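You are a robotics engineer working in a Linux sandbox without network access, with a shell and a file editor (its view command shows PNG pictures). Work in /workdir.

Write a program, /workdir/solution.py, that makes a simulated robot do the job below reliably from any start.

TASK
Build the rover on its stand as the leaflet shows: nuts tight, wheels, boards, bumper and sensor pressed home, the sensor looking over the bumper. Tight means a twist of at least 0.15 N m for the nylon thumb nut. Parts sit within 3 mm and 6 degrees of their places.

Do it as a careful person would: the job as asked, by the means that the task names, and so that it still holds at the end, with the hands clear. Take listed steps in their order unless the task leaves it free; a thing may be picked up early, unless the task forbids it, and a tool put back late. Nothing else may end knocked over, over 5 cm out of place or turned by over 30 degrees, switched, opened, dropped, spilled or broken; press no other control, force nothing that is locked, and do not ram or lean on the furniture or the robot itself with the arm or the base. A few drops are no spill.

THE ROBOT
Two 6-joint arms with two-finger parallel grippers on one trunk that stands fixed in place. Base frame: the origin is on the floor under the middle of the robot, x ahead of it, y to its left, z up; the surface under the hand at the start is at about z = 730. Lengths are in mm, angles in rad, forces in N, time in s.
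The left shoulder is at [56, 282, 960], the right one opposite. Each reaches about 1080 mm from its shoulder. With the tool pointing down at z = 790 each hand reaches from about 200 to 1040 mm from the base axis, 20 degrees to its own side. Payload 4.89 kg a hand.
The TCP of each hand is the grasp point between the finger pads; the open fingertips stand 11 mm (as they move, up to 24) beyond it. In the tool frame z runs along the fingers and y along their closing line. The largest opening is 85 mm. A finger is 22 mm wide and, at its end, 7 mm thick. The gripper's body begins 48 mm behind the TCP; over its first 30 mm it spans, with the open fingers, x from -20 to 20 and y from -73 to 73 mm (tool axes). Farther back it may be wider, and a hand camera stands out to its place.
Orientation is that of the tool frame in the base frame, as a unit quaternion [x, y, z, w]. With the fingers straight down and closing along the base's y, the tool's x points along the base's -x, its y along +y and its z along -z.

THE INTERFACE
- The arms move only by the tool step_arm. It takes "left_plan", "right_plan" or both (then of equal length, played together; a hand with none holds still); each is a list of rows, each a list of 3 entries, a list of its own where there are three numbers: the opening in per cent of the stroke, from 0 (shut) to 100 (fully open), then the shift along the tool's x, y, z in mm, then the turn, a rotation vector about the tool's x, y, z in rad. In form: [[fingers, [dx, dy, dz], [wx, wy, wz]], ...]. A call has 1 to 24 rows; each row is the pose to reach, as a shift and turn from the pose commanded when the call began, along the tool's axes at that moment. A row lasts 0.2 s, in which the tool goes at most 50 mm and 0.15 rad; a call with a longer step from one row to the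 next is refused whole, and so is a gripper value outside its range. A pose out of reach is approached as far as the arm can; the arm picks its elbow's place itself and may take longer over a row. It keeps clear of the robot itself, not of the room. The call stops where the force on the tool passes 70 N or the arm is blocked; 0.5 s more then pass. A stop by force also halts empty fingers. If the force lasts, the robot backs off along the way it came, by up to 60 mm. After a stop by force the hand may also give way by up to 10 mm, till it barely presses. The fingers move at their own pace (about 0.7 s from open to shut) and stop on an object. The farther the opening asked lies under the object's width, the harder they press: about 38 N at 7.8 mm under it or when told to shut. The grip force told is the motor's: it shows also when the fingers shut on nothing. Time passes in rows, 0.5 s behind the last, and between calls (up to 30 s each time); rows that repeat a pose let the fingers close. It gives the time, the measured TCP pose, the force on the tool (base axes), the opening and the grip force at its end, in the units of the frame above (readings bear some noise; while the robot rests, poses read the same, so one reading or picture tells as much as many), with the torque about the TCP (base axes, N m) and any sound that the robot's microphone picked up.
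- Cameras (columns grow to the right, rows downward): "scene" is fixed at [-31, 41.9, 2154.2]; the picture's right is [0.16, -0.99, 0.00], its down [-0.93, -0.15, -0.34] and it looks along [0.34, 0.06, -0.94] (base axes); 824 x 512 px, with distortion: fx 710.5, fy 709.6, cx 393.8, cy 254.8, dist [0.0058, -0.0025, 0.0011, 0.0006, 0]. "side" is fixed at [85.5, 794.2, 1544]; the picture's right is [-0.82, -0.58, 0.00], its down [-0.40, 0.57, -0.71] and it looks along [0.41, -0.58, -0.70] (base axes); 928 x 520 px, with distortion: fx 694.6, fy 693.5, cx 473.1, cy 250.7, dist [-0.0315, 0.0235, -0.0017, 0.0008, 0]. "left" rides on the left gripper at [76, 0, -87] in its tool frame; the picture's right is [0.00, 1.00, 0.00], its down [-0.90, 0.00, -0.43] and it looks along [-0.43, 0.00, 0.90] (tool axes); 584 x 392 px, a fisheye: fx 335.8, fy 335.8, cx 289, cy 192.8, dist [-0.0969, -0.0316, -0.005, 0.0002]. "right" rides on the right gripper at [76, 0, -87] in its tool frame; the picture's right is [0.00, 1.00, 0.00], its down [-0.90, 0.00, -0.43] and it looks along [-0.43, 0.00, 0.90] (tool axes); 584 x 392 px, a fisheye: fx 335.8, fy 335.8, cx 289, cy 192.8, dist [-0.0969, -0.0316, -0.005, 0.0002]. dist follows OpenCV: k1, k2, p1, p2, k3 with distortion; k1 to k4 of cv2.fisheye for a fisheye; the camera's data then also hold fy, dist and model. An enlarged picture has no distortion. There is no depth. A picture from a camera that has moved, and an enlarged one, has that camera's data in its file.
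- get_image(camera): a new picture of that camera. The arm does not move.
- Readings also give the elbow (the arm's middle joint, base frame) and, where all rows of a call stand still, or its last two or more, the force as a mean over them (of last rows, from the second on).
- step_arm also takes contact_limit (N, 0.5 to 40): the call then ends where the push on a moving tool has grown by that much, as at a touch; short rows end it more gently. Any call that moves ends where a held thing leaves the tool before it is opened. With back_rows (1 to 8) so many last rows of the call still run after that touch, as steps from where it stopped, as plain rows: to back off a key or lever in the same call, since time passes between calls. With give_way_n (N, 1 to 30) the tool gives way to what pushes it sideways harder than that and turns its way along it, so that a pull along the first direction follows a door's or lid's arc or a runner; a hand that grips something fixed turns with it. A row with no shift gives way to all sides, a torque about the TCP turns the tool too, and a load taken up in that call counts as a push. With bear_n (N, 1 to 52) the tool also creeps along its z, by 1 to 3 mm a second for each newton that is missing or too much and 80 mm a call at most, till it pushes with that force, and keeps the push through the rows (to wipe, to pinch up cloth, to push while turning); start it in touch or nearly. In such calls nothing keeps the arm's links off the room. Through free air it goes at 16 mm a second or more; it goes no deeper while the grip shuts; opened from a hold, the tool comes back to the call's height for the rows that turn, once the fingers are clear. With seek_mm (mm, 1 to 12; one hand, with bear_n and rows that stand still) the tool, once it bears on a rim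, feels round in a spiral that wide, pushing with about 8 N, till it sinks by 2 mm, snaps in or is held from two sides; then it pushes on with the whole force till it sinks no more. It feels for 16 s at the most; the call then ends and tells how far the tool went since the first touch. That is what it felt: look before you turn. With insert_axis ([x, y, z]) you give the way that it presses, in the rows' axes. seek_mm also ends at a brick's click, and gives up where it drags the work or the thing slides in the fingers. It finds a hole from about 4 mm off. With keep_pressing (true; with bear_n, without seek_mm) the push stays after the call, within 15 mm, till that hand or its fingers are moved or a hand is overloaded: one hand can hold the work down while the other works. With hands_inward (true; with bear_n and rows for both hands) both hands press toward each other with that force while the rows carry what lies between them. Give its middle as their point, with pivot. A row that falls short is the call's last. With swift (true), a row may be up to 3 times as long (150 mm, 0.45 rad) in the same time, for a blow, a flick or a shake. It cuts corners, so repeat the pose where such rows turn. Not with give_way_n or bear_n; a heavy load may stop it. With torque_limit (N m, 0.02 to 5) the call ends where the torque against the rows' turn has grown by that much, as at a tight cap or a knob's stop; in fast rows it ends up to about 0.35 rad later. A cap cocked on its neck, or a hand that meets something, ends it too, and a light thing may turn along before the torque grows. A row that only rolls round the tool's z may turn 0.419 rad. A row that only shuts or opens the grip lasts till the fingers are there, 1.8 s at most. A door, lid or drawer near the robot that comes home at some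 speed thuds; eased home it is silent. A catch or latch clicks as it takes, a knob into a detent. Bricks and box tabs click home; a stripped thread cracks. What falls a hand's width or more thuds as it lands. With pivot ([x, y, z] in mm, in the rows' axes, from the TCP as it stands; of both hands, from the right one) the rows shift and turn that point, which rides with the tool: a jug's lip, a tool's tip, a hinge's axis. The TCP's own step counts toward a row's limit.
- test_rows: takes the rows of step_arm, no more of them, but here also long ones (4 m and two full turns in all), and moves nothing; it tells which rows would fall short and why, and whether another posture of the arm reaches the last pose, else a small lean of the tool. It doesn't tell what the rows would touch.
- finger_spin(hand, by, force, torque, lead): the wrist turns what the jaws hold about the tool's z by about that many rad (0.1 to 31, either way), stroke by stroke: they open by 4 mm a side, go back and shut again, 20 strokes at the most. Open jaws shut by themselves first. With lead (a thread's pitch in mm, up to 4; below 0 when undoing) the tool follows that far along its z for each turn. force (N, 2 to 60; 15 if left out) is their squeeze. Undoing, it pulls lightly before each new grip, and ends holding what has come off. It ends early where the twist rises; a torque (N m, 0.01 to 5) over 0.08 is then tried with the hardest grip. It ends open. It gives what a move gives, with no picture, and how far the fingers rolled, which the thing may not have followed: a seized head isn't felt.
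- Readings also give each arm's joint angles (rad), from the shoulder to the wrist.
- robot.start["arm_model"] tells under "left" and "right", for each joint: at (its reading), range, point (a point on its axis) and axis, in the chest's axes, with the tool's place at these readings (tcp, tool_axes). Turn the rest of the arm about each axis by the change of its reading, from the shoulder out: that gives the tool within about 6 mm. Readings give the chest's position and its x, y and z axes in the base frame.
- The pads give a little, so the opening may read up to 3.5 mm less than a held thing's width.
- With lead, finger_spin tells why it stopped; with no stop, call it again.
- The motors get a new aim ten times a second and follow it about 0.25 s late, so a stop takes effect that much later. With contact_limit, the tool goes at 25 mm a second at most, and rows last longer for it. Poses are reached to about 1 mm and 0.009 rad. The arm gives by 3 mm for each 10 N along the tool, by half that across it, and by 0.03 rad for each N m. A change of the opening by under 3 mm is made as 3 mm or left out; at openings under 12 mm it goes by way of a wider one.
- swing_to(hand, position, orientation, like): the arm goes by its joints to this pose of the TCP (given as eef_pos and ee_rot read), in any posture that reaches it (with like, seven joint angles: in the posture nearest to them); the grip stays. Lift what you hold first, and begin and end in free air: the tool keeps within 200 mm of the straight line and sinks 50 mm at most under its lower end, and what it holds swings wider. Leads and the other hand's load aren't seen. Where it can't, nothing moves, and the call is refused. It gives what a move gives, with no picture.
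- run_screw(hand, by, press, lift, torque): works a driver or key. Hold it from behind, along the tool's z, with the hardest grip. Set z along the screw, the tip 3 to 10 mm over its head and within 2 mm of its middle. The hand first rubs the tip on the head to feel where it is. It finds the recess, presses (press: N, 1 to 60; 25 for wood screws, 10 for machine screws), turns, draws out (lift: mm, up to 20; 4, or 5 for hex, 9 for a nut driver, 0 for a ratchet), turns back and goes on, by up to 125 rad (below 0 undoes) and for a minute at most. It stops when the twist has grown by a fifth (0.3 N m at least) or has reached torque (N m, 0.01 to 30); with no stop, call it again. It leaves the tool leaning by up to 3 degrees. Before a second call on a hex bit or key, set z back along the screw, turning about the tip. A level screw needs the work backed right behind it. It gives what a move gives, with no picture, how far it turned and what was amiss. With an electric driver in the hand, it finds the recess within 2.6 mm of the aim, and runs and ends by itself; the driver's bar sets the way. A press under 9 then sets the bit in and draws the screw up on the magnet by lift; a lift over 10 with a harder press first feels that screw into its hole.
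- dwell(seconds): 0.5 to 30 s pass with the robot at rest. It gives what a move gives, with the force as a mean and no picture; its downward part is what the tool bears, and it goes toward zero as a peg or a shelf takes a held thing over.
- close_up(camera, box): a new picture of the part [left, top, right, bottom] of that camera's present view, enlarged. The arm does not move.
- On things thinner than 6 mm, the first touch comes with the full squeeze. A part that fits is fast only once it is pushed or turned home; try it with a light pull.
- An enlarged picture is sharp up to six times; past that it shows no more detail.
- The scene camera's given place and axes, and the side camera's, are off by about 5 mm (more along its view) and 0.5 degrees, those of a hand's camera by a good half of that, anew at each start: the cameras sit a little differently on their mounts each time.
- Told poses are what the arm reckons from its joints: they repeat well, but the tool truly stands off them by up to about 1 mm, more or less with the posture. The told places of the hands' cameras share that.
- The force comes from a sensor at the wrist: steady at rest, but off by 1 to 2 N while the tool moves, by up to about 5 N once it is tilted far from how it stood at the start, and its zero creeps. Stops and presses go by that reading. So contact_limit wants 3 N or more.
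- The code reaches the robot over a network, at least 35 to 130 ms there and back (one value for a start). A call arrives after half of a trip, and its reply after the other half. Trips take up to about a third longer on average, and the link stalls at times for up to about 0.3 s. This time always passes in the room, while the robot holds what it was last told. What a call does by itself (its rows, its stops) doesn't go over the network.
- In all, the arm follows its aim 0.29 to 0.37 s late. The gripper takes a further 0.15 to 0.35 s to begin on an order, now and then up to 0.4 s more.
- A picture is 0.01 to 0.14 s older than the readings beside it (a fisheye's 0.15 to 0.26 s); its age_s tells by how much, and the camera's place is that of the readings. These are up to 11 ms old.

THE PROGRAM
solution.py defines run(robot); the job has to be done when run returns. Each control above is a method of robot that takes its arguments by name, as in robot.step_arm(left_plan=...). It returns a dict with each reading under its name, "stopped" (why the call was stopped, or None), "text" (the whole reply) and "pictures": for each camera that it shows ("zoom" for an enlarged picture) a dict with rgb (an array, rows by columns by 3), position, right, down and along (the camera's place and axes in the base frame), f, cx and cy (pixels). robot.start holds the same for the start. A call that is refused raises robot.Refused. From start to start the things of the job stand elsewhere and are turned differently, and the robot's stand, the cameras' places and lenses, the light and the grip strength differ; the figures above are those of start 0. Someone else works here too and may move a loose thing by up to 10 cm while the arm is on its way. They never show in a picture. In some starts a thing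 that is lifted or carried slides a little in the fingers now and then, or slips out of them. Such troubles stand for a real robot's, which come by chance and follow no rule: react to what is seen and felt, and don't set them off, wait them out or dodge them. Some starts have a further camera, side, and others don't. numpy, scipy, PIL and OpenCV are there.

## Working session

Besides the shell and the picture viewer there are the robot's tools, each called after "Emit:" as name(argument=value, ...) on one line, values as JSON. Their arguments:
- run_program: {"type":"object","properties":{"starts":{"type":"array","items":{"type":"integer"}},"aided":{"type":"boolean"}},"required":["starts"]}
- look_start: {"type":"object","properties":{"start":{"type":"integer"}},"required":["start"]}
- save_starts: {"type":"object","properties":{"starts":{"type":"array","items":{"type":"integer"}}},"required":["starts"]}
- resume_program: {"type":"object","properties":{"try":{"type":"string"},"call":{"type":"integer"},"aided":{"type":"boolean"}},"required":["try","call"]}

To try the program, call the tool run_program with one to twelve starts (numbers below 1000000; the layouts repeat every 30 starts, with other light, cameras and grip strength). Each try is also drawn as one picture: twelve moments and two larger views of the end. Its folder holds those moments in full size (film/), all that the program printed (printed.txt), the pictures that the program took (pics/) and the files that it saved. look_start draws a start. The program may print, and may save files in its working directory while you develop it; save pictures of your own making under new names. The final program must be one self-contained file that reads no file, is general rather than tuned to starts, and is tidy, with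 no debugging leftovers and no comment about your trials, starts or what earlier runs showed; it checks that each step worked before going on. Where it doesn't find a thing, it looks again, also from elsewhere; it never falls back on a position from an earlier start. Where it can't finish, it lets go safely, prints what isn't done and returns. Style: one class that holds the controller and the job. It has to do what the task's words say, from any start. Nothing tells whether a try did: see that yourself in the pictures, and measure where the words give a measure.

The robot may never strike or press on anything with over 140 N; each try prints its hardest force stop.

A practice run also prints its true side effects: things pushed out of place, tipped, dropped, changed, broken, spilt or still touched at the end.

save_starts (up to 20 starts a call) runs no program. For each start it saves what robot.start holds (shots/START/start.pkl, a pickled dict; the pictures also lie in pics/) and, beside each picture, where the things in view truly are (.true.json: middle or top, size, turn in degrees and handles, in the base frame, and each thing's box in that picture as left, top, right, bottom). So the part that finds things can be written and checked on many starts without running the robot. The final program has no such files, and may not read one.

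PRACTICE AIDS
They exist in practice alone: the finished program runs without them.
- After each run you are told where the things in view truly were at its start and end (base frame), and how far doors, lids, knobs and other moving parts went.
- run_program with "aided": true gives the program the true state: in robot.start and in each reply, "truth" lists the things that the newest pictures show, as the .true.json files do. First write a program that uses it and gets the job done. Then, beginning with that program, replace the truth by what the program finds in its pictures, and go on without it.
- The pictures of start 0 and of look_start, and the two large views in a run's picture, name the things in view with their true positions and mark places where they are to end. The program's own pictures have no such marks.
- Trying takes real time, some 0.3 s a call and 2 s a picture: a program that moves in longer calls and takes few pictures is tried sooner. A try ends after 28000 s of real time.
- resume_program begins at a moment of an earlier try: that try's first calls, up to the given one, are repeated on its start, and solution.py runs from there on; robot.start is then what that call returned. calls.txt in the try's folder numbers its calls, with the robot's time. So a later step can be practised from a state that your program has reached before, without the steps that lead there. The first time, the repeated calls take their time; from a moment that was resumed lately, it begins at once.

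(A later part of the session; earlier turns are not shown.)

```bash
cd /workdir && cat src/c_*.py src/d_*.py
```

```text
# ---------------------------------------------------------------- fitting solids to pictures

def project(view, points):
    local = place(inverse(view.pose), points)
    return local[..., :2] / np.maximum(local[..., 2:], 1e-3) * view.f + view.centre


def in_view(view, points, margin=4):
    pixels = project(view, points)
    return np.all((pixels > margin) & (pixels < np.array(view.rgb.shape[1::-1]) - 1 - margin), -1)


def hidden(view, points, others):
    """Which points the other bodies, given with their poses, hide from the camera."""
    eye, lost = view.pose[:3, 3], np.zeros(len(points), bool)
    rays = points - eye
    for body, pose in others:
        towards = place(pose, body.middle) - eye
        along = np.clip(rays @ towards / np.sum(rays * rays, 1), 0, 1)
        near = ~lost & (np.linalg.norm(rays * along[:, None] - towards, axis=1) < body.radius)
        if near.any():
            back = inverse(pose)
            lost[near] = cast(body, place(back, eye), place(back, points[near]))[0] < 0.995
    return lost


def facing_edges(body, eye, index):
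    """Which of these edge points show from a place in the body's own frame."""
    facing = body.normals @ eye > body.offsets
    a, b = facing[body.face_a[index]], facing[body.face_b[index]]
    index = index[(a != b) | (a & body.sharp[index])]
    if len(index):
        points = body.points[index]
        index = index[(1 - cast(body, eye, points)[0]) * np.linalg.norm(points - eye, axis=1) < 0.5]
    return index


def seen_edges(body, pose, view, others=()):
    """Indices of the body's edge points that the picture should show."""
    framed = np.flatnonzero(in_view(view, place(pose, body.points)))
    index = facing_edges(body, place(inverse(pose), view.pose[:3, 3]), framed)
    return index[~hidden(view, place(pose, body.points[index]), list(others) + view.own)]


def sample(image, pixels):
    pixels = pixels.astype(np.float32)
    return cv2.remap(image, pixels[..., 0], pixels[..., 1], cv2.INTER_LINEAR, borderMode=cv2.BORDER_REPLICATE)


def match_edges(view, points, tangents, reach):
    """Seek an edge of the picture across each edge point, about `reach` mm to either side.

    Gives the direction of search in space, how far along it the edge lies (mm), and its clearness (0 to 1).
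    """
    eye = view.pose[:3, 3]
    across = np.cross(tangents, points - eye)
    across /= np.linalg.norm(across, axis=1, keepdims=True) + 1e-9
    pixels = project(view, points)
    along = project(view, points + 0.1 * tangents) - pixels
    along /= np.linalg.norm(along, axis=1, keepdims=True) + 1e-9
    normal = along[:, ::-1] * [-1, 1]
    per_mm = np.sum((project(view, points + 0.1 * across) - pixels) * normal, 1) / 0.1
    scale = np.median(np.abs(per_mm))
    stride = max(1.0, 0.2 * scale, reach * scale / 10)
    count = int(np.ceil(2.5 * reach * scale / stride)) + 3
    steps = np.arange(-count, count + 1) * stride
    line = pixels[:, None] + normal[:, None] * steps[:, None]
    strips = [sample(view.smooth, line + k * stride * along[:, None]) for k in (-3, -1, 1, 3)]
    profile = np.mean(strips, 0)
    change = profile[:, 2:] - profile[:, :-2]
    level = cv2.blur(profile, (9, 1))[:, 1:-1] + 20
    bright = np.sum(change * level, 2, keepdims=True) / np.sum(level * level, 2, keepdims=True)
    tint = np.linalg.norm(change - bright * level, axis=2) / level.mean(2)
    strength = np.hypot(bright[..., 0], 1.5 * tint)
    middle = strength[:, 1:-1]
    peaks = np.where((middle >= strength[:, 2:]) & (middle > strength[:, :-2]), middle, 0)
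    clear = peaks ** 2 / (peaks ** 2 + 0.07 ** 2)
    near = np.exp(-0.5 * (steps[2:-2] / (reach * np.abs(per_mm[:, None]) + 1)) ** 2)
    best = np.argmax(clear * peaks ** 0.3 * near, 1)
    rows = np.arange(len(points))
    before, at, after = (strength[rows, best + k] for k in range(3))
    between = np.clip(0.5 * (before - after) / np.minimum(before - 2 * at + after, -1e-6), -0.5, 0.5)
    found = steps[best + 2] + between * stride

    # An edge of the picture belongs to the nearest edge of the solid that runs its way.
    spot = pixels + normal * found[:, None]
    rivals = cKDTree(pixels).query(spot, k=list(range(1, min(5, len(points)) + 1)))[1]
    away = np.abs(np.sum((spot[:, None] - pixels[rivals]) * normal[rivals], 2))
    parallel = np.abs(np.sum(along[rivals] * along[:, None], 2)) > 0.95
    taken = np.any(parallel & (away < np.abs(found[:, None]) - 1.0), 1)
    return across, found / per_mm, clear[rows, best] * ~taken


EDGE_NOISE = 1.0

# How far a pose may stray from what is expected, along (mm) and about (rad) three axes.
FREE = (1e3,) * 6
LEVEL = (1e3, 1e3, 1e3, 1e-5, 1e-5, 1e3)
RESTING = (1e3, 1e3, 1e-3, 1e-5, 1e-5, 1e3)
LYING = (30, 30, 3, 0.1, 0.1, 1)
ROUGHLY = (3, 3, 3, 0.1, 0.1, 0.1)
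IN_PLACE = (0.15, 0.15, 0.1, 0.002, 0.002, 0.004)
ON_STUD = (0.1, 0.1, 5, 0.001, 0.001, 0.001)
HELD_FAST = (1, 1, 0.3, 0.004, 0.004, 0.01)
HELD_LOOSELY = (3, 1, 3, 0.01, 0.2, 0.01)
HANDED = (1, 1, 1, 0.01, 0.01, 0.01)
ON_STAND = (3, 3, 0.5, 0.001, 0.001, 0.01)
ON_ROVER = (0.4, 0.4, 0.05, 0.005, 0.005, 0.005)


def edge_rows(body, pose, view, index, reach):
    """Least-squares rows that move a body onto its edges in one picture: points, directions, gaps, weights."""
    points = place(pose, body.points[index])
    across, gap, clear = match_edges(view, points, body.tangents[index] @ pose[:3, :3].T, reach)
    return points, across, gap, clear * body.stretch[index] / (1 + (gap / (0.8 * reach)) ** 2)


def fit(body, pose, views, reaches, others=(), spread=FREE, prior=None, axes=np.eye(3)):
    """Refine a body's pose on its edges. Along and about each of the axes it stays within about `spread` of `prior`."""
    pivot = frame(body.middle)
    prior = (pose if prior is None else prior) @ pivot
    basis = np.kron(np.eye(2), axes)
    stiffness = basis @ np.diag((EDGE_NOISE / np.asarray(spread, float)) ** 2) @ basis.T
    for reach in reaches:
        middle = pose @ pivot
        normal, right = stiffness + np.diag([0.3, 0.3, 0.3, 30, 30, 30]), stiffness @ step_between(middle, prior)
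        for view in views:
            index = seen_edges(body, pose, view, others)
            if len(index) > 5:
                points, across, gap, weight = edge_rows(body, pose, view, index, reach)
                rows = np.c_[across, np.cross(points - middle[:3, 3], across)]
                normal += rows.T @ (rows * weight[:, None])
                right += rows.T @ (weight * gap)
        pose = nudged(middle, np.linalg.solve(normal, right)) @ inverse(pivot)
    return pose


def boldness(body, eye, index):
    """The length that edge points show, less where the same paint lies on both sides."""
    points = body.points[index]
    across = np.cross(body.tangents[index], points - eye) / np.linalg.norm(points - eye, axis=1, keepdims=True)
    length = np.linalg.norm(across, axis=1)
    aside = 0.6 * across / (length[:, None] + 1e-9)
    reach, owner = cast(body, eye, np.vstack([points + aside, points - aside]))
    one, other = np.where(np.isfinite(reach), body.colours[owner], "").reshape(2, -1)
    return body.stretch[index] * length * np.where(one == other, 0.25, 1.0)


def edge_lengths(body, pose, views, others=(), within=0.6):
    """What length of a body's edges the pictures bear out, and what length they should show."""
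    good, total = 0.0, 1e-6
    for view in views:
        index = seen_edges(body, pose, view, others)
        if len(index) > 5:
            _, gap, clear = match_edges(view, place(pose, body.points[index]),
                                        body.tangents[index] @ pose[:3, :3].T, 1.5 * within)
            weight = boldness(body, place(inverse(pose), view.pose[:3, 3]), index)
            good += np.sum(weight * np.clip(1.6 * clear - 0.4, 0, 1) * np.exp(-0.5 * (gap / within) ** 2))
            total += weight.sum()
    return good, total


def edge_share(body, pose, views, others=(), within=0.6):
    """The share of a body's visible edges that the pictures bear out."""
    return np.divide(*edge_lengths(body, pose, views, others, within))


def hand_eye(tools, sightings, weights, height=None):
    """The camera's error in the tool frame, and the one level pose, that best explain these sightings of a body."""
    def unpack(x):
        return nudged(np.eye(4), x[:6]), frame(x[6:9], turn(EZ, x[9]))

    def misfit(x):
        eye, pose = unpack(x)
        steps = [weight * step_between(pose, tool @ eye @ inverse(tool) @ seen)
                 for tool, seen, weight in zip(tools, sightings, weights)]
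        return np.r_[(steps / np.repeat([0.3, 0.002], 3)).ravel(), x[:6] / np.repeat([4, 0.01], 3),
                     0 if height is None else 50 * (x[8] - height)]

    first = sightings[np.argmax(weights)]
    start = np.r_[np.zeros(6), first[:3, 3], np.degrees(np.arctan2(first[1, 0], first[0, 0]))]
    return unpack(least_squares(misfit, start, loss="soft_l1", x_scale="jac").x)
# ---------------------------------------------------------------- finding parts in pictures

# Each paint's colour in light that shows the mat as listed, and how much glare it may take on.
PAINTS = {"mat": (66, 104, 82, 0), "grey": (120, 121, 122, 20), "white": (185, 183, 178, 20),
          "steel": (140, 138, 136, 90), "slate": (48, 49, 53, 30), "black": (24, 24, 25, 45), "hole": (50, 52, 44, 45),
          "beige": (146, 137, 122, 60), "wood": (140, 108, 74, 30), "orange": (175, 85, 36, 45),
          "yellow": (172, 145, 30, 60), "red": (135, 20, 25, 60), "purple": (62, 36, 80, 60),
          "blue": (42, 100, 178, 70), "navy": (27, 52, 132, 70), "teal": (30, 112, 115, 60),
          "green": (22, 85, 46, 60), "moss": (22, 52, 40, 70), "ivory": (185, 183, 178, 20)}
PAINT_INDEX = {name: i for i, name in enumerate(list(PAINTS) + ["any"])}
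SHADES, BRIGHTEST = 40, 300.0


def paint_table():
    """For every colour that a pixel can have, how well it goes with each paint (0 to 1)."""
    def features(rgb):
        logs = np.log(rgb + 5)
        return np.stack([logs[..., 0] - logs[..., 1], logs[..., 2] - logs[..., 1], logs.mean(-1)], -1)

    levels = ((np.arange(SHADES) + 0.5) / SHADES) ** 2 * BRIGHTEST
    colours = np.stack(np.meshgrid(levels, levels, levels, indexing="ij"), -1).reshape(-1, 3)
    pixels = features(colours).astype(np.float32)
    hue = 0.04 + 1.5 / (colours.mean(1, keepdims=True) + 5)
    spread = np.c_[hue, hue, np.full_like(hue, 0.2)].astype(np.float32)
    odds = np.zeros((len(colours), len(PAINT_INDEX)), np.float32)
    for i, (*rgb, gloss) in enumerate(PAINTS.values()):
        glares = np.linspace(0, 1, 7) ** 2 * gloss
        for light, glare in itertools.product((0.3, 0.45, 0.65, 0.9, 1.2, 1.5), glares):
            miss = np.sum(((pixels - features(light * np.array(rgb) + glare).astype(np.float32)) / spread) ** 2, 1)
            odds[:, i] += (1 + miss / 5) ** -4
    odds[:, -1] = best = odds.max(1)
    return odds / (odds + 0.15 * best[:, None] + 1e-3)


def shade_of(view):
    """The picture as indices into the paint table."""
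    steps = np.minimum(np.sqrt(view.smooth * view.gain / BRIGHTEST) * SHADES, SHADES - 1).astype(np.int32)
    return (steps[..., 0] * SHADES + steps[..., 1]) * SHADES + steps[..., 2]


def mat_pixels(view):
    red, green, blue = np.moveaxis(view.smooth + 3, 2, 0)
    return (green > 1.25 * red) & (green > 1.1 * blue)


def ray(view, pixels):
    directions = np.concatenate([(pixels - view.centre) / view.f, np.ones_like(pixels[..., :1])], -1)
    return directions @ view.pose[:3, :3].T


def on_level(view, pixels, z):
    """Where the pixels' rays reach this height."""
    directions = ray(view, np.asarray(pixels, float))
    reach = (z - view.pose[2, 3]) / np.minimum(directions[..., 2], -0.05)
    return view.pose[:3, 3] + directions * reach[..., None]


def reduced(view, centre, half, grain):
    """A square of the picture, `half` mm to each side of a point, at about `grain` mm a pixel."""
    middle = project(view, centre)
    shrink = view.f / place(inverse(view.pose), centre)[2] * grain
    size = int(2 * half / grain)
    corner = middle - shrink * size / 2
    source = cv2.GaussianBlur(view.smooth, (0, 0), 0.45 * shrink) if shrink > 1.5 else view.smooth
    smooth = cv2.warpAffine(source, np.array([[shrink, 0, corner[0]], [0, shrink, corner[1]]]), (size, size),
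                            flags=cv2.INTER_LINEAR | cv2.WARP_INVERSE_MAP, borderMode=cv2.BORDER_REPLICATE)
    return Record(pose=view.pose, f=view.f / shrink, centre=(view.centre - corner) / shrink, smooth=smooth,
                  gain=view.gain)


def slopes(view):
    """The picture's structure tensor (xx, xy, yy), from relative changes of brightness and tint."""
    logs = np.log(view.smooth + 20)
    logs = 1.5 * logs - 0.9 * logs.mean(2, keepdims=True)
    dx, dy = cv2.Sobel(logs, -1, 1, 0) / 4, cv2.Sobel(logs, -1, 0, 1) / 4
    return np.sum(dx * dx, 2), np.sum(dx * dy, 2), np.sum(dy * dy, 2)


def edge_planes(view):
    """For eight directions, how clear an edge runs that way at or next to each pixel."""
    xx, xy, yy = slopes(view)
    strength = np.hypot(xx - yy, 2 * xy)
    way = np.arctan2(2 * xy, xx - yy)
    clear = strength / (strength + 0.1 ** 2)
    planes = np.dstack([clear * np.maximum(0, -np.cos(way - k * np.pi / 4)) ** 2 for k in range(8)])
    return 0.6 * cv2.dilate(planes, np.ones((3, 3))) + 0.4 * cv2.dilate(planes, np.ones((5, 5)))


def aspect(part, direction):
    """Sample points on the edges and faces that a kind of part shows toward a direction of its own frame."""
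    key = tuple(np.round(4 * direction).astype(int))
    if key not in part.aspects:
        body, toward = part.body, unit(key)
        eye = body.middle + 400 * toward
        index = facing_edges(body, eye, np.arange(len(body.points)))
        length = np.cumsum(boldness(body, eye, index))
        index = index[np.searchsorted(length, (np.arange(80) + 0.5) / 80 * length[-1])]
        grid = np.linspace(-body.radius, body.radius, 40)
        aims = body.middle + np.array(list(itertools.product(grid, grid, [0]))) @ aligning(EZ, toward).T
        reach, owner = cast(body, eye, aims)
        hit = np.flatnonzero(np.isfinite(reach))
        hit = hit[np.linspace(0, len(hit) - 1, 80).astype(int)]
        faces, colours = eye + (aims[hit] - eye) * reach[hit, None], body.colours[owner[hit]]
        keyed = colours == body.colours[0]
        part.aspects[key] = (body.points[index], body.tangents[index], faces,
                             np.array([PAINT_INDEX[c] for c in colours]), faces[keyed if keyed.any() else ...].mean(0))
    return part.aspects[key]


def search(part, view, spot, attitudes, keep=4):
    """The likeliest poses of a part whose main colour shows around a spot on the ground."""
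    grain = max(0.7, part.body.radius / 42)
    small = reduced(view, spot, 1.7 * part.body.radius + 20, grain)
    planes, shades = edge_planes(small), shade_of(small)
    eye = view.pose[:3, 3]
    toward = unit(eye - spot)
    edges, tangents, faces, paints, anchors = map(np.array, zip(*[aspect(part, toward @ axes) for axes in attitudes]))
    hull = part.body.hull @ attitudes[:, 2].T
    anchors = np.einsum("hij,hj->hi", attitudes, anchors)
    origins = spot + toward * ((anchors[:, 2] - hull.min(0)) / toward[2])[:, None] - anchors

    def pixels(points):
        return project(small, points @ attitudes.transpose(0, 2, 1) + origins[:, None])

    size, steps = len(shades), np.arange(-12, 13, 3)
    shifts = np.array(list(itertools.product(steps, steps)))
    at_edges = pixels(edges)
    along = pixels(edges + tangents) - at_edges
    way = np.round(np.arctan2(along[..., 1], along[..., 0]) * 8 / np.pi).astype(int) % 8
    at_edges, at_faces = (np.clip(np.round(p), 12, size - 13).astype(np.int32) @ [1, size]
                          for p in (at_edges, pixels(faces)))
    scores = np.array([planes.reshape(-1, 8)[at_edges + shift, way].mean(1)
                       * PAINT_FIT[shades.ravel()[at_faces + shift], paints].mean(1) for shift in shifts @ [1, size]])
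    best, poses = scores.max(0), []
    while len(poses) < keep and best.max() > max(0.15, 0.75 * scores.max()):
        h = best.argmax()
        shift = shifts[scores[:, h].argmax()]
        anchor = origins[h] + anchors[h]
        poses.append(frame(on_level(small, project(small, anchor) + shift, anchor[2]) - anchors[h], attitudes[h]))
        likeness = np.max([np.sum(attitudes * (attitudes[h] @ same[:3, :3]), (1, 2)) for same in part.turns], 0)
        best[likeness > 1 + 2 * np.cos(np.radians(22))] = 0
    return poses


def paint_share(part, pose, views, others=()):
    """How well the pictures' colours go with the part's faces (0 to 1)."""
    fits = []
    for view in views:
        toward = unit(place(inverse(pose), view.pose[:3, 3]) - part.body.middle)
        _, _, faces, paints, _ = aspect(part, toward)
        points = place(pose, faces)
        shown = in_view(view, points) & ~hidden(view, points, list(others) + view.own)
        columns, rows = np.round(project(view, points[shown])).astype(int).T
        fits.extend(PAINT_FIT[view.shades[rows, columns], paints[shown]])
    return np.mean(fits) if len(fits) > 10 else 0.0


def match(part, pose, views, others=()):
    """How well the pictures bear out a part at this pose (0 to 1)."""
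    return edge_share(part.body, pose, views, others) * paint_share(part, pose, views, others)


def covered(view, bodies, paint=None):
    """A mask of the pixels that the bodies, given with their poses, take up; or only their prisms of one paint."""
    mask = np.zeros(view.shades.shape, np.uint8)
    for body, pose in bodies:
        for colour, rings in body.prisms:
            corners = place(pose, rings.reshape(-1, 3))
            if paint in (None, colour) and place(inverse(view.pose), corners)[:, 2].min() > 10:
                cv2.fillConvexPoly(mask, cv2.convexHull(np.round(project(view, corners)).astype(np.int32)), 1)
    return cv2.dilate(mask, np.ones((9, 9))) > 0


def seeds(part, view, allowed, per_mm):
    """Pixels around which a part may show: patches of its colour or, for the faint ones, of corners."""
    colour, rings = part.body.prisms[0]
    size = np.linalg.norm(rings - rings.mean((0, 1)), axis=2).max() * per_mm / 2
    fitting = PAINT_FIT[view.shades, PAINT_INDEX[colour]]

    def halved(image):
        return cv2.resize(image.astype(np.float32), None, fx=0.5, fy=0.5, interpolation=cv2.INTER_AREA)

    def gathered(image):
        return cv2.GaussianBlur(image, (0, 0), 0.55 * size)

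    if part in (NUT, SERVO, RECEIVER):
        xx, xy, yy = slopes(view)
        weight = allowed * (xx + yy > 0.05 ** 2) / (np.sqrt(xx + yy) + 0.1) ** 2
        xx, xy, yy = (gathered(halved(weight * term)) for term in (xx, xy, yy))
        patch, response = None, 5 * (xx + yy - np.hypot(xx - yy, 2 * xy)) * gathered(halved(fitting))
    else:
        patch = halved(binary_fill_holes(allowed & (fitting > 0.75)))
        response = gathered(patch)
    found = []
    while len(found) < part.count + 3 and response.max() > 0.08:
        peak = np.array(cv2.minMaxLoc(response)[3], float)
        cv2.circle(response, np.int32(peak), int(1.7 * size), 0, -1)
        if patch is not None:
            pixels = np.argwhere(patch > 0.5)[:, ::-1]
            for _ in range(5):
                near = np.linalg.norm(pixels - peak, axis=1) < 1.2 * size
                peak = pixels[near].mean(0) if near.any() else peak
        if all(np.linalg.norm(2 * peak - other) > size for other in found):
            found.append(2 * peak + 0.5)
    return found


def sphere(count):
    """Directions spread evenly all round."""
    z = 1 - (2 * np.arange(count) + 1) / count
    a = np.arange(count) * np.pi * (3 - np.sqrt(5))
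    return np.c_[np.sqrt(1 - z * z) * np.cos(a), np.sqrt(1 - z * z) * np.sin(a), z]


def levelled(part, pose):
    """The pose turned about the part's middle into its nearest way of resting, and by how many degrees."""
    up = pose[2, :3]
    ups = [rest[2] for rest in part.rests]
    if part.round:
        ups = [EZ, -EZ, unit([up[0] + 1e-9, up[1], 0])]
    lying = pose[:3, :3] @ max(ups, key=lambda u: u @ up)
    pivot = frame(place(pose, part.body.middle))
    return pivot @ frame(axes=aligning(lying, EZ)) @ inverse(pivot) @ pose, angle(lying, EZ)


def lowest(part, pose):
    return place(pose, part.body.hull)[:, 2].min()


def overlap(a, b):
    """Whether two things would take up the same room."""
    if np.linalg.norm(middle_of(a) - middle_of(b)) > a.part.body.radius + b.part.body.radius:
        return False
    for one, other in ((a, b), (b, a)):
        body = one.part.body
        inner = np.vstack([body.middle, (body.hull[::3] + body.middle) / 2])
        if np.mean(plane_gaps(other.part.body, place(inverse(other.pose) @ one.pose, inner)).min(1) < 0) > 0.15:
            return True
    return np.linalg.norm(middle_of(a) - middle_of(b)) < 12


def middle_of(thing):
    return place(thing.pose, thing.part.body.middle)


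PAINT_FIT = paint_table()
```

```bash
cd /workdir && cat src/e_*.py src/f_*.py src/g_*.py
```

```text
# ---------------------------------------------------------------- arm, gripper and hand camera

SIDES = {"left": 1, "right": -1}
DOWN = np.diag([-1.0, 1.0, -1.0])
SHOULDER = np.array([60.0, 420.0, 960.0])
UPPER_ARM, FOREARM, WRIST_ASIDE, WRIST_LINK, HAND_LENGTH = 425.0, 392.2, 134.0, 100.0, 242.0
JOINT_LIMITS = np.array([(-2.9, 2.9), (-1.6, 1.9), (0.3, 2.62), (-1.1, 4.45), (0.35, 2.8), (-2.98, 2.98)])
STROKE, LEAST_GAP = 85.2, 2.0


def posture(side, poses):
    """For tool poses: how far the joints stay from their limits (rad), the wrist's roll and its joints' places."""
    mirror = np.array([1, SIDES[side], 1])
    x, z = poses[:, :3, 0] * mirror, poses[:, :3, 2] * mirror
    wrist = poses[:, :3, 3] * mirror - HAND_LENGTH * z - SHOULDER
    out = np.hypot(wrist[:, 0], wrist[:, 1])
    heading = np.arctan2(wrist[:, 1], wrist[:, 0]) + np.arcsin(WRIST_ASIDE / np.maximum(out, 200))
    ahead = np.c_[np.cos(heading), np.sin(heading), 0 * out]
    aside = np.cross(EZ, ahead)
    pitch = np.arctan2(-z[:, 2], -np.sum(z * ahead, 1))
    link = np.sin(pitch)[:, None] * ahead - np.cos(pitch)[:, None] * EZ
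    knuckle = wrist - WRIST_LINK * link
    far, high = np.sum(knuckle * ahead, 1), knuckle[:, 2]
    bend = np.clip((far ** 2 + high ** 2 - UPPER_ARM ** 2 - FOREARM ** 2) / (2 * UPPER_ARM * FOREARM), -1, 1)
    elbow = np.arccos(bend)
    lean = np.arctan2(far, high) - np.arctan2(FOREARM * np.sin(elbow), UPPER_ARM + FOREARM * bend)
    roll = np.arctan2(np.sum(np.cross(link, x) * z, 1), -np.sum(link * x, 1))
    angles = np.c_[-heading, lean, elbow, lean + elbow + pitch - np.pi / 2, np.arccos(-np.sum(z * aside, 1)), roll]
    margin = np.c_[angles - JOINT_LIMITS[:, 0], JOINT_LIMITS[:, 1] - angles, (out - 270) / 200,
                   (wrist[:, 0] - 150) / 200].min(1)
    places = np.stack([wrist, knuckle, knuckle + WRIST_ASIDE * aside], 1) + SHOULDER
    return Record(margin=margin, roll=roll * SIDES[side], places=places * mirror)


def route(side, start, end, shares):
    """Poses along a straight move, the wrist rolling the way that stays inside its range."""
    swing = Rotation.from_matrix(aligning(start[:3, 2], end[:3, 2])).as_rotvec()
    swung = Rotation.from_rotvec(swing).as_matrix() @ start[:3, :3]
    roll = math.atan2(end[:3, 0] @ swung[:, 1], end[:3, 0] @ swung[:, 0])
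    first, last = posture(side, np.array([start, end])).roll
    roll += 2 * np.pi * round((first - last - roll) / (2 * np.pi))
    shares = np.asarray(shares, float)[:, None]
    poses = np.tile(np.eye(4), (len(shares), 1, 1))
    poses[:, :3, :3] = (Rotation.from_rotvec(shares * swing).as_matrix() @ start[:3, :3]
                        @ Rotation.from_rotvec(shares * roll * EZ).as_matrix())
    poses[:, :3, 3] = start[:3, 3] + shares * (end[:3, 3] - start[:3, 3])
    return poses, np.hypot(np.linalg.norm(swing), roll)


def fingertip(opening):
    """How far the fingertips stand beyond the TCP."""
    return math.sqrt(57.5 ** 2 - (37 - (STROKE - opening) / 2) ** 2) - 33


def finger_prisms(opening, gap=0.0, more=0.0):
    """The two fingers' ends in the tool frame: the room they sweep in opening by `gap` a side, grown by `more`."""
    tip, inner, outer = fingertip(opening) + more, opening / 2 - more, opening / 2 + gap + more
    prisms = []
    for s in (1, -1):
        back = np.array([(inner + 2, tip - 7), (outer + 11, tip - 7), (outer + 13.5, tip - 12),
                         (outer + 13.5, tip - 40), (inner + 2, tip - 40)])
        prisms += [block("black", span(11 + more), (s * inner, s * (outer + 6.7)), (tip - 39, tip), 5, 1),
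                   prism("black", back * (s, 1), span(7 + more), 0)]
    return prisms


def palm_prisms(opening):
    """The rest of the hand in the tool frame: links, body and camera."""
    tip, half = fingertip(opening), opening / 2
    prisms = [block("black", span(33), span(42), (-102, -58), 20), disc("black", (0, 0), 40, (-200, -100)),
              block("black", (-56, -35), span(18), (-122, -83)), block("black", (64, 100), span(20), (-118, -82)),
              block("black", (35, 70), span(10), (-135, -105))]
    for s in (1, -1):
        knuckle = [(half, tip - 38), (half + 14, tip - 38), (half + 32, tip - 48), (half + 32, tip - 57), (half, tip - 52)]
        inner = [(half - 1, tip - 40), (half + 13, tip - 40), (22, -94), (4, -90)]
        outer = [(half + 18, tip - 50), (half + 32, tip - 50), (0.28 * half + 58, -105), (0.28 * half + 40, -105)]
        prisms += [prism("black", np.array(outline) * (s, 1), span(wide), 0)
                   for outline, wide in ((knuckle, 14), (inner, 20), (outer, 14))]
    return prisms


@functools.cache
def gripper(opening):
    """The hand as a solid that hides things from its camera."""
    return solid(finger_prisms(opening, more=0.8) + palm_prisms(opening), 100)


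@functools.cache
def gripper_points(opening):
    """Points on the fingers, closely spaced, and on the rest of the hand."""
    fingers, palm = surface(finger_prisms(opening, LEAST_GAP), 3), surface(palm_prisms(opening + 2 * LEAST_GAP), 11)
    return fingers.astype(np.float32), palm.astype(np.float32)


def lens_pixel(lens, direction):
    """Where a direction in a fisheye camera's own axes shows in its picture."""
    off = math.atan2(math.hypot(*direction[:2]), direction[2])
    radius = off * np.polyval(np.r_[lens["dist"][::-1], 1], off ** 2)
    return np.array([lens["cx"], lens["cy"]]) + lens["f"] * radius * direction[:2] / (math.hypot(*direction[:2]) + 1e-9)


def camera_pose(picture):
    axes = np.column_stack([picture["right"], picture["down"], picture["along"]])
    return frame(picture["position"], Rotation.from_matrix(axes).as_matrix())
# ---------------------------------------------------------------- grasps and room for the hand

MAP_CORNER, MAP_SIZE = np.array([200, -800]), np.array([950, 1600])
STEEPEST, SPARE_HOLD = 62.0, 2.5
MEETING_POINT, STAND_OFF = np.array([600.0, 0.0, 1020.0]), 120.0


def insecurity(held, aside, tip, mass):
    """How poor a hold is, from the points of the face that the pads cover (mm, across and along the fingers)."""
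    middle = held.mean(0)
    spread = np.sqrt(held.var(0).sum())
    bite = tip - held[:, 1].min()
    return (0.5 * np.log(250 / min(len(held), 250)) + 0.5 * np.log(8 / min(spread, 8)) + np.log(7 / min(bite, 7))
            + np.linalg.norm((middle - mass) * [1, 0.3]) / 20 + abs(middle[0] - aside) / 15)


def grasps_at(part, axis, *limits):
    """The ways to hold a part by one of its holds: tool poses in its frame, width, how insecure, from which side."""
    low, high = np.array(limits).T
    middle, width, y = (low + high) / 2, high[axis] - low[axis], np.eye(3)[axis]
    grid = [[0] if i == axis else np.linspace(-half, half, int(2 * half) + 1) for i, half in enumerate(high - middle)]
    grid, skin = np.array(list(itertools.product(*grid))), surface(part.body.prisms, 2) - middle
    for degrees in range(0, 360, 15):
        z = turn(y, degrees) @ np.roll(y, 1)
        axes = np.column_stack([np.cross(y, z), y, z])
        face, mass, body = grid @ axes[:, ::2], (part.body.middle - middle) @ axes[:, ::2], skin @ axes
        for aside in (0, -5, 5, -10, 10, -16, 16, -22, 22)[:1 if part is WHEEL else 3 if part is NUT else None]:
            off = np.abs(body[:, 0] - aside)
            under = face[np.abs(face[:, 0] - aside) < 10]
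            if len(under) < 20:
                continue
            deepest = min(body[(off < 12.5) & (np.abs(body[:, 1]) > width / 2 + 1), 2].min(initial=np.inf) - 1,
                          body[off < 22, 2].min() + 36, under[:, 1].max() + 8)
            for tip in np.arange(under[:, 1].min() + 2.5, deepest, 1.5):
                held = under[under[:, 1] < tip - 0.4]
                if len(held) > 15:
                    tool = frame(middle + axes @ [aside, 0, tip - fingertip(width)], axes)
                    cost = insecurity(held, aside, tip, mass) + width / 150
                    yield tool, width, cost, degrees
                    yield tool @ frame(axes=turn(EZ, 180)), width, cost, degrees + 1


def grasps(part):
    """All fair ways to hold a kind of part; those of one `way` come from the same side."""
    if part.grasps is None:
        found, fair = [list(grasps_at(part, *hold)) for hold in [*part.holds, *part.spares]], []
        best = min(cost for options in found[:len(part.holds)] for _, _, cost, _ in options)
        for i, options in enumerate(found):
            least, leeway, extra = best, 3.5 if part is BUMPER else 1.5, 0
            if i >= len(part.holds):
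                least, leeway, extra = min((cost for _, _, cost, _ in options), default=0), 1.0, SPARE_HOLD
            fair += [(tool, width, cost - least + extra, 360 * i + way)
                     for tool, width, cost, way in options if cost < least + leeway]
        tools, widths, costs, ways = map(np.array, zip(*fair))
        part.grasps = Record(tools=tools, widths=widths, costs=costs, ways=ways)
    return part.grasps


def shortlist(part, awkwardness):
    """A few of the possible grasps from each direction: the best one and two that reach less deep or less straight."""
    options = grasps(part)
    order = np.argsort(options.costs + awkwardness)[:np.isfinite(awkwardness).sum()]
    groups = [order[options.ways[order] == way] for way in np.unique(options.ways[order])]
    return np.unique([group[int(share * len(group))] for group in groups for share in (0, 0.2, 0.6)]).astype(int)


def raise_map(heights, body, pose):
    """Enter a body's top into a map of heights, one cell a millimetre."""
    corners = place(pose, body.hull)
    low = np.clip(np.floor(corners[:, :2].min(0)).astype(int) - MAP_CORNER, 0, MAP_SIZE - 1)
    high = np.clip(np.ceil(corners[:, :2].max(0)).astype(int) - MAP_CORNER, 0, MAP_SIZE - 1) + 1
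    cells = np.stack(np.meshgrid(*map(np.arange, low, high), [0], indexing="ij"), -1).reshape(-1, 3)
    eye, back = np.r_[corners[:, :2].mean(0), 5e4], inverse(pose)
    points = cells + np.r_[MAP_CORNER, corners[:, 2].mean()]
    reach = cast(body, place(back, eye), place(back, points))[0]
    top = eye[2] + (points[:, 2] - eye[2]) * reach
    patch = heights[low[0]:high[0], low[1]:high[1]]
    patch[:] = np.maximum(patch, top.reshape(patch.shape))


def widened(heights, by):
    shape = cv2.MORPH_ELLIPSE if 1 < by < 10 else cv2.MORPH_RECT
    return cv2.dilate(heights, cv2.getStructuringElement(shape, (2 * by + 1, 2 * by + 1)))


def headroom(heights, points):
    """For each set of points, the least height of any of them over the map."""
    cells = np.clip((points[..., :2] - (MAP_CORNER - 0.5).astype(np.float32)).astype(np.int32), 0, MAP_SIZE - 1)
    return (points[..., 2] - heights[cells[..., 0], cells[..., 1]]).min(-1)


def cloud_headroom(heights, tools, cloud):
    """The headroom of points of the tool frame, at each tool pose."""
    chunks = np.array_split(tools.astype(np.float32), len(tools) // 100 + 1)
    return np.concatenate([headroom(heights, cloud @ c[:, :3, :3].transpose(0, 2, 1) + c[:, None, :3, 3])
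                           for c in chunks])


def strain(side, relief, tools, widths):
    """How awkward each tool pose is (infinite if it can't be taken), and the room beside the fingers there."""
    reach = posture(side, tools)
    costs = np.where((reach.margin > 0) & (tools[:, 2, 2] < -np.cos(np.radians(STEEPEST))),
                     2.5 * np.maximum(0, 0.4 - reach.margin), np.inf)
    costs[headroom(relief[60], reach.places) < 65] = np.inf
    rooms = np.zeros(len(tools))
    for width in np.unique(widths):
        fingers, palm = gripper_points(round(width))
        left = np.flatnonzero(np.isfinite(costs) & (widths == width))
        left = left[cloud_headroom(relief[1], tools[left], fingers[fingers[:, 2] > fingertip(width) - 1]) > 1]
        for room, above in ((1, 1.0), (2, 1.5), (4, 2.0)):
            left = left[cloud_headroom(relief[max(4, 2 * room)], tools[left], palm) > 6]
            left = left[cloud_headroom(relief[room], tools[left], fingers) > above]
            rooms[left] = room
    return costs + np.array([np.inf, 1.0, 0.35, 0, 0])[rooms.astype(int)], rooms


def clear_of(tool, width, other, other_width, margin=1.5):
    """Whether a hand can draw back from a grasp, its fingers opened, while the other hand has its own."""
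    fingers, palm = gripper_points(round(width))
    points = place(inverse(other) @ tool, np.vstack([fingers[::2], palm]))
    back = tool[:3, 2] @ other[:3, :3]
    return all(plane_gaps(gripper(round(other_width)), points - by * back).min() > margin for by in (0, 10, 25, 50, 90))


def meeting(holds):
    """The handiest pose in mid-air for a thing that each hand has by its grasp; None if there is none."""
    poses = np.array([frame(MEETING_POINT, aligning(EZ, up) @ turn(EZ, a)) for up in sphere(100) for a in range(0, 360, 20)])
    ease = np.full(len(poses), np.inf)
    for (side, grasp), back in itertools.product(holds.items(), (0, STAND_OFF)):
        tools = poses @ grasp @ frame(-back * EZ)
        ease = np.min([ease, posture(side, tools).margin, -SIDES[side] * tools[:, 1, 2] - 0.3, 0.6 - tools[:, 2, 2]], 0)
    return poses[ease.argmax()] if ease.max() > 0.15 else None


def way_up(tool):
    """The direction nearest to the vertical in which open fingers slide past what is between them."""
    return unit(EZ - tool[2, 1] * tool[:3, 1])


def untwisted(part, pose, like):
    """The pose of a round part, turned about its own axis to come nearest to another pose."""
    return frame(pose[:3, 3], aligning(like[:3, 2], pose[:3, 2]) @ like[:3, :3]) if part.round else pose
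# ---------------------------------------------------------------- the job

SEEN, TABLE_RIM = 0.45, 60
LOOK_HEIGHT, HOVER, TOUCH_DENT = 400.0, 40.0, 0.3
GIVE = 0.15  # mm that the arm yields to each newton across the tool; along it, twice that
NUT_TORQUE, NUT_PITCH, NUT_WIDTH = 0.22, 1.0, 23.4
NUT_GRIP = 5.5 + fingertip(NUT_WIDTH)  # the height of the TCP over the nut's foot
MOST_TROUBLES, HANDING_OVER = 14, 8.0


class Trouble(Exception):
    """Something didn't go as planned; the step may be tried again."""


class GivingUp(Exception):
    """The job can't be finished."""


def thing_at(part, pose):
    return Record(part=part, pose=pose, match=0.0, fitted=False, stays=False, views=[])


def slot(part, host, origin, depth, lean, axes=np.eye(3), early=0.0, entered=3.0):
    """A place on the rover, in the frame of the part that takes it.

    The part goes in against that frame's z, `depth` mm deep; the hand may lean by `lean` degrees from that way.
    Where the fingers can't follow all the way, they let go `early` mm before it is home.
    Within `entered` mm of home it is past the rim.
    """
    return Record(part=part, host=host, pose=frame(origin, axes), depth=depth, lean=lean, early=early, entered=entered,
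                  snaps=part in (WHEEL, CONTROLLER, RECEIVER, DRIVER, SENSOR, BUMPER), thing=None, done=False)


def leaflet_steps(chassis):
    """The places of the parts, step by step as the leaflet shows them."""
    base = Record(thing=chassis)
    motors = [slot(MOTOR, base, (43 * s, 36 * t, 11), 10, 46, np.column_stack([s * EX, -s * t * EZ, t * EY]))
              for s in (1, -1) for t in (1, -1)]
    deck = slot(DECK, base, (0, 0, 26.3), 11.7, 16)
    servo = slot(SERVO, deck, (40, 0, 0), 13, 31, turn(EZ, -90))
    return [[slot(BATTERY, base, (0, 0, 0), 6.2, 31)],
            motors,
            [slot(WHEEL, motor, (21, 0, 23.2), 9.5, 46) for motor in motors],
            [deck],
            [slot(NUT, deck, (72 * s, 0, 0), 9.2, 1, entered=7.2) for s in (1, -1)],
            [slot(CONTROLLER, deck, (-4, 0, 0), 8.2, 16, turn(EZ, 90))],
            [slot(RECEIVER, deck, (-47, 31, 0), 8.2, 16, turn(EZ, 180))],
            [slot(DRIVER, deck, (-45, -30, 0), 8.2, 16, turn(EZ, 180))],
            [servo],
            [slot(SENSOR, servo, (0, 0, 27.6), 7.1, 31, turn(EZ, 90))],
            [slot(BUMPER, base, (97, 0, 0), 9, 31, early=9.2, entered=8.3)]]


def goal_of(spot):
    return spot.host.thing.pose @ spot.pose


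def push_of(spot):
    return -spot.host.thing.pose[:3, 2]


class RoverBuilder:
    """Drives the two arms and their cameras, and builds the rover."""

    def __init__(self, robot):
        self.robot, self.told, self.heard = robot, dict(robot.start), ""
        self.bench, self.chassis, self.things, self.steps, self.maps = None, None, [], [], {}
        self.lost, self.tumbled, self.false_leads, self.failures = [], set(), [], []
        self.rover_in_doubt, self.upset, self.troubles = False, False, 0
        self.hands = {}
        for side in SIDES:
            hand = Record(side=side, lens=robot.start["pictures"][side], offset=np.zeros(3), eye=np.eye(4),
                          gain=np.ones(3, np.float32), fingers=100.0, load=None, grip=None, width=0.0, way_in=None,
                          idle_force=np.zeros(3))
            hand.aim = self.tool(hand)
            hand.mount = inverse(hand.aim) @ camera_pose(hand.lens)
            self.hands[side] = hand

    # ------------------------------------------------------------ moving the arms

    def ask(self, control, **arguments):
        reply = getattr(self.robot, control)(**arguments)
        self.told.update(reply)
        self.heard += reply.get("heard") or ""
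        return reply

    def tool(self, hand):
        axes = Rotation.from_quat(self.told[hand.side + "_ee_rot"]).as_matrix()
        return frame(self.told[hand.side + "_eef_pos"] + hand.offset, axes)

    def opening(self, hand):
        return self.told[hand.side + "_opening"]

    def holds(self, hand):
        """Whether the hand still has a load; one that has gone is noted as lost."""
        if hand.load and abs(self.opening(hand) - hand.width) > 0.4 * hand.width:
            self.lose(hand.load.part, place(self.tool(hand) @ hand.grip, hand.load.part.body.middle))
            hand.load = None
        return hand.load is not None

    def lose(self, part, point):
        """Note that a part has fallen near this point, and may lie any way."""
        self.lost.append((part, point))
        self.tumbled.add(part.name)

    def play(self, hand, poses, **options):
        """One call that takes the tool through these poses; gives why it was stopped, if it was."""
        rows = [[hand.fingers, step[:3, 3].tolist(), Rotation.from_matrix(step[:3, :3]).as_rotvec().tolist()]
                for step in inverse(hand.aim) @ np.array(poses)]
        reply = self.ask("step_arm", **{hand.side + "_plan": rows}, **options)
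        astray = apart(poses[-1], self.tool(hand)) > np.array([5, 3])
        hand.aim = self.tool(hand) if reply["stopped"] or "bear_n" in options or astray.any() else poses[-1]
        if reply["stopped"] and "as much as was asked" not in reply["stopped"] or astray.any() and not options: trace("STOP", str(reply["stopped"])[:110], np.array(apart(poses[-1], self.tool(hand))))  #dev
        if hand.load and "left the tool" in (reply["stopped"] or ""):
            self.ask("dwell", seconds=1.5)
            if not self.holds(hand):
                raise Trouble(f"the {self.lost[-1][0].name} slipped out of the fingers")
        return reply["stopped"]

    def glide(self, hand, target, stride=46.0, **options):
        """A straight move that starts and ends gently; gives why it was stopped, if it was."""
        start = hand.aim
        rows = max(apart(start, target)[0] / stride, route(hand.side, start, target, [1])[1] / 0.135)
        legs = int(rows // 19) + 1
        count = int(np.ceil(rows / legs)) + 2 + (rows > 0.3)
        pace = np.minimum(3, np.minimum(np.arange(count), np.arange(count)[::-1]) + 1)
        for leg in range(legs):
            stopped = self.play(hand, route(hand.side, start, target, (leg + np.cumsum(pace) / pace.sum()) / legs)[0],
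                                **options)
            if stopped:
                return stopped
        return None

    def move(self, hand, *targets, **options):
        for target in targets:
            if max(apart(hand.aim, target)) > 0.05:
                stopped = self.glide(hand, target, **options)
                if stopped:
                    raise Trouble(f"the {hand.side} arm was stopped ({stopped})")

    def settle(self, hand):
        """Wait till the arm is at rest."""
        self.ask("dwell", seconds=0.5)
        if np.any(apart(hand.aim, self.tool(hand)) > np.array([1.2, 0.7])):
            hand.aim = self.tool(hand)

    def set_fingers(self, hand, opening):
        hand.fingers = float(np.clip(100 * opening / STROKE, 0, 100))
        self.play(hand, [hand.aim] * 2)

    def lift_needed(self, hand, path):
        """How far a path of tool poses has to be raised to pass well over everything."""
        relief = self.relief()
        cloud = np.vstack([*gripper_points(round(self.opening(hand))), *gripper_points(round(hand.fingers * STROKE / 100))])
        if hand.load:
            cloud = np.vstack([cloud, place(hand.grip, surface(hand.load.part.body.prisms, 6))])
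        return max(12 - cloud_headroom(relief[8], path, cloud[::2].astype(np.float32)).min(),
                   70 - headroom(relief[60], posture(hand.side, path).places).min())

    def has_room(self, hand, tool):
        """Whether the hand, as far open as it is, can stand at this pose without touching anything."""
        cloud = np.vstack([surface(finger_prisms(self.opening(hand), more=-0.5), 3), gripper_points(round(self.opening(hand)))[1]])
        return headroom(self.relief()[0], place(tool, cloud)) > 0 and posture(hand.side, tool[None]).margin[0] > -0.15

    def other(self, hand):
        return self.hands["left" if hand.side == "right" else "right"]

    def travel(self, hand, target, alone=True):
        """Take the hand to a pose over all that stands on the table; if `alone`, the other arm makes way first."""
        def through(*poses):
            return np.vstack([route(hand.side, a, b, np.linspace(0, 1, 25 + int(apart(a, b)[0] / 10)))[0]
                              for a, b in zip(poses, poses[1:])])

        def raised(pose, z):
            return shifted(pose, EZ * max(0, z - pose[2, 3]))

        if alone:
            self.park(self.other(hand))
        between = frame((hand.aim[:3, 3] + target[:3, 3]) / 2, DOWN)
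        for stops in ([hand.aim, target], [hand.aim, between, target]):
            if self.lift_needed(hand, through(*stops)) > 0:
                height = self.lift_needed(hand, through(*[shifted(p, -EZ * p[2, 3]) for p in stops]))
                stops = [hand.aim] + [raised(p, height) for p in stops] + [target]
            if posture(hand.side, through(*stops)).margin.min() > -0.05:
                break
        self.move(hand, *stops[1:])

    def park(self, hand):
        """Draw an arm back to its own side."""
        rest = frame((430, 480 * SIDES[hand.side], TABLE + LOOK_HEIGHT), DOWN)
        if apart(hand.aim, rest)[0] > 20:
            height = max(hand.aim[2, 3], TABLE + 200)
            if self.bench is not None:
                path = route(hand.side, hand.aim, rest, np.linspace(0, 1, 80))[0]
                path[:, 2, 3] = 0
                height = max(hand.aim[2, 3], self.lift_needed(hand, path))
            self.move(hand, shifted(hand.aim, EZ * (height - hand.aim[2, 3])),
                      shifted(rest, EZ * max(0, height - rest[2, 3])), rest)
```

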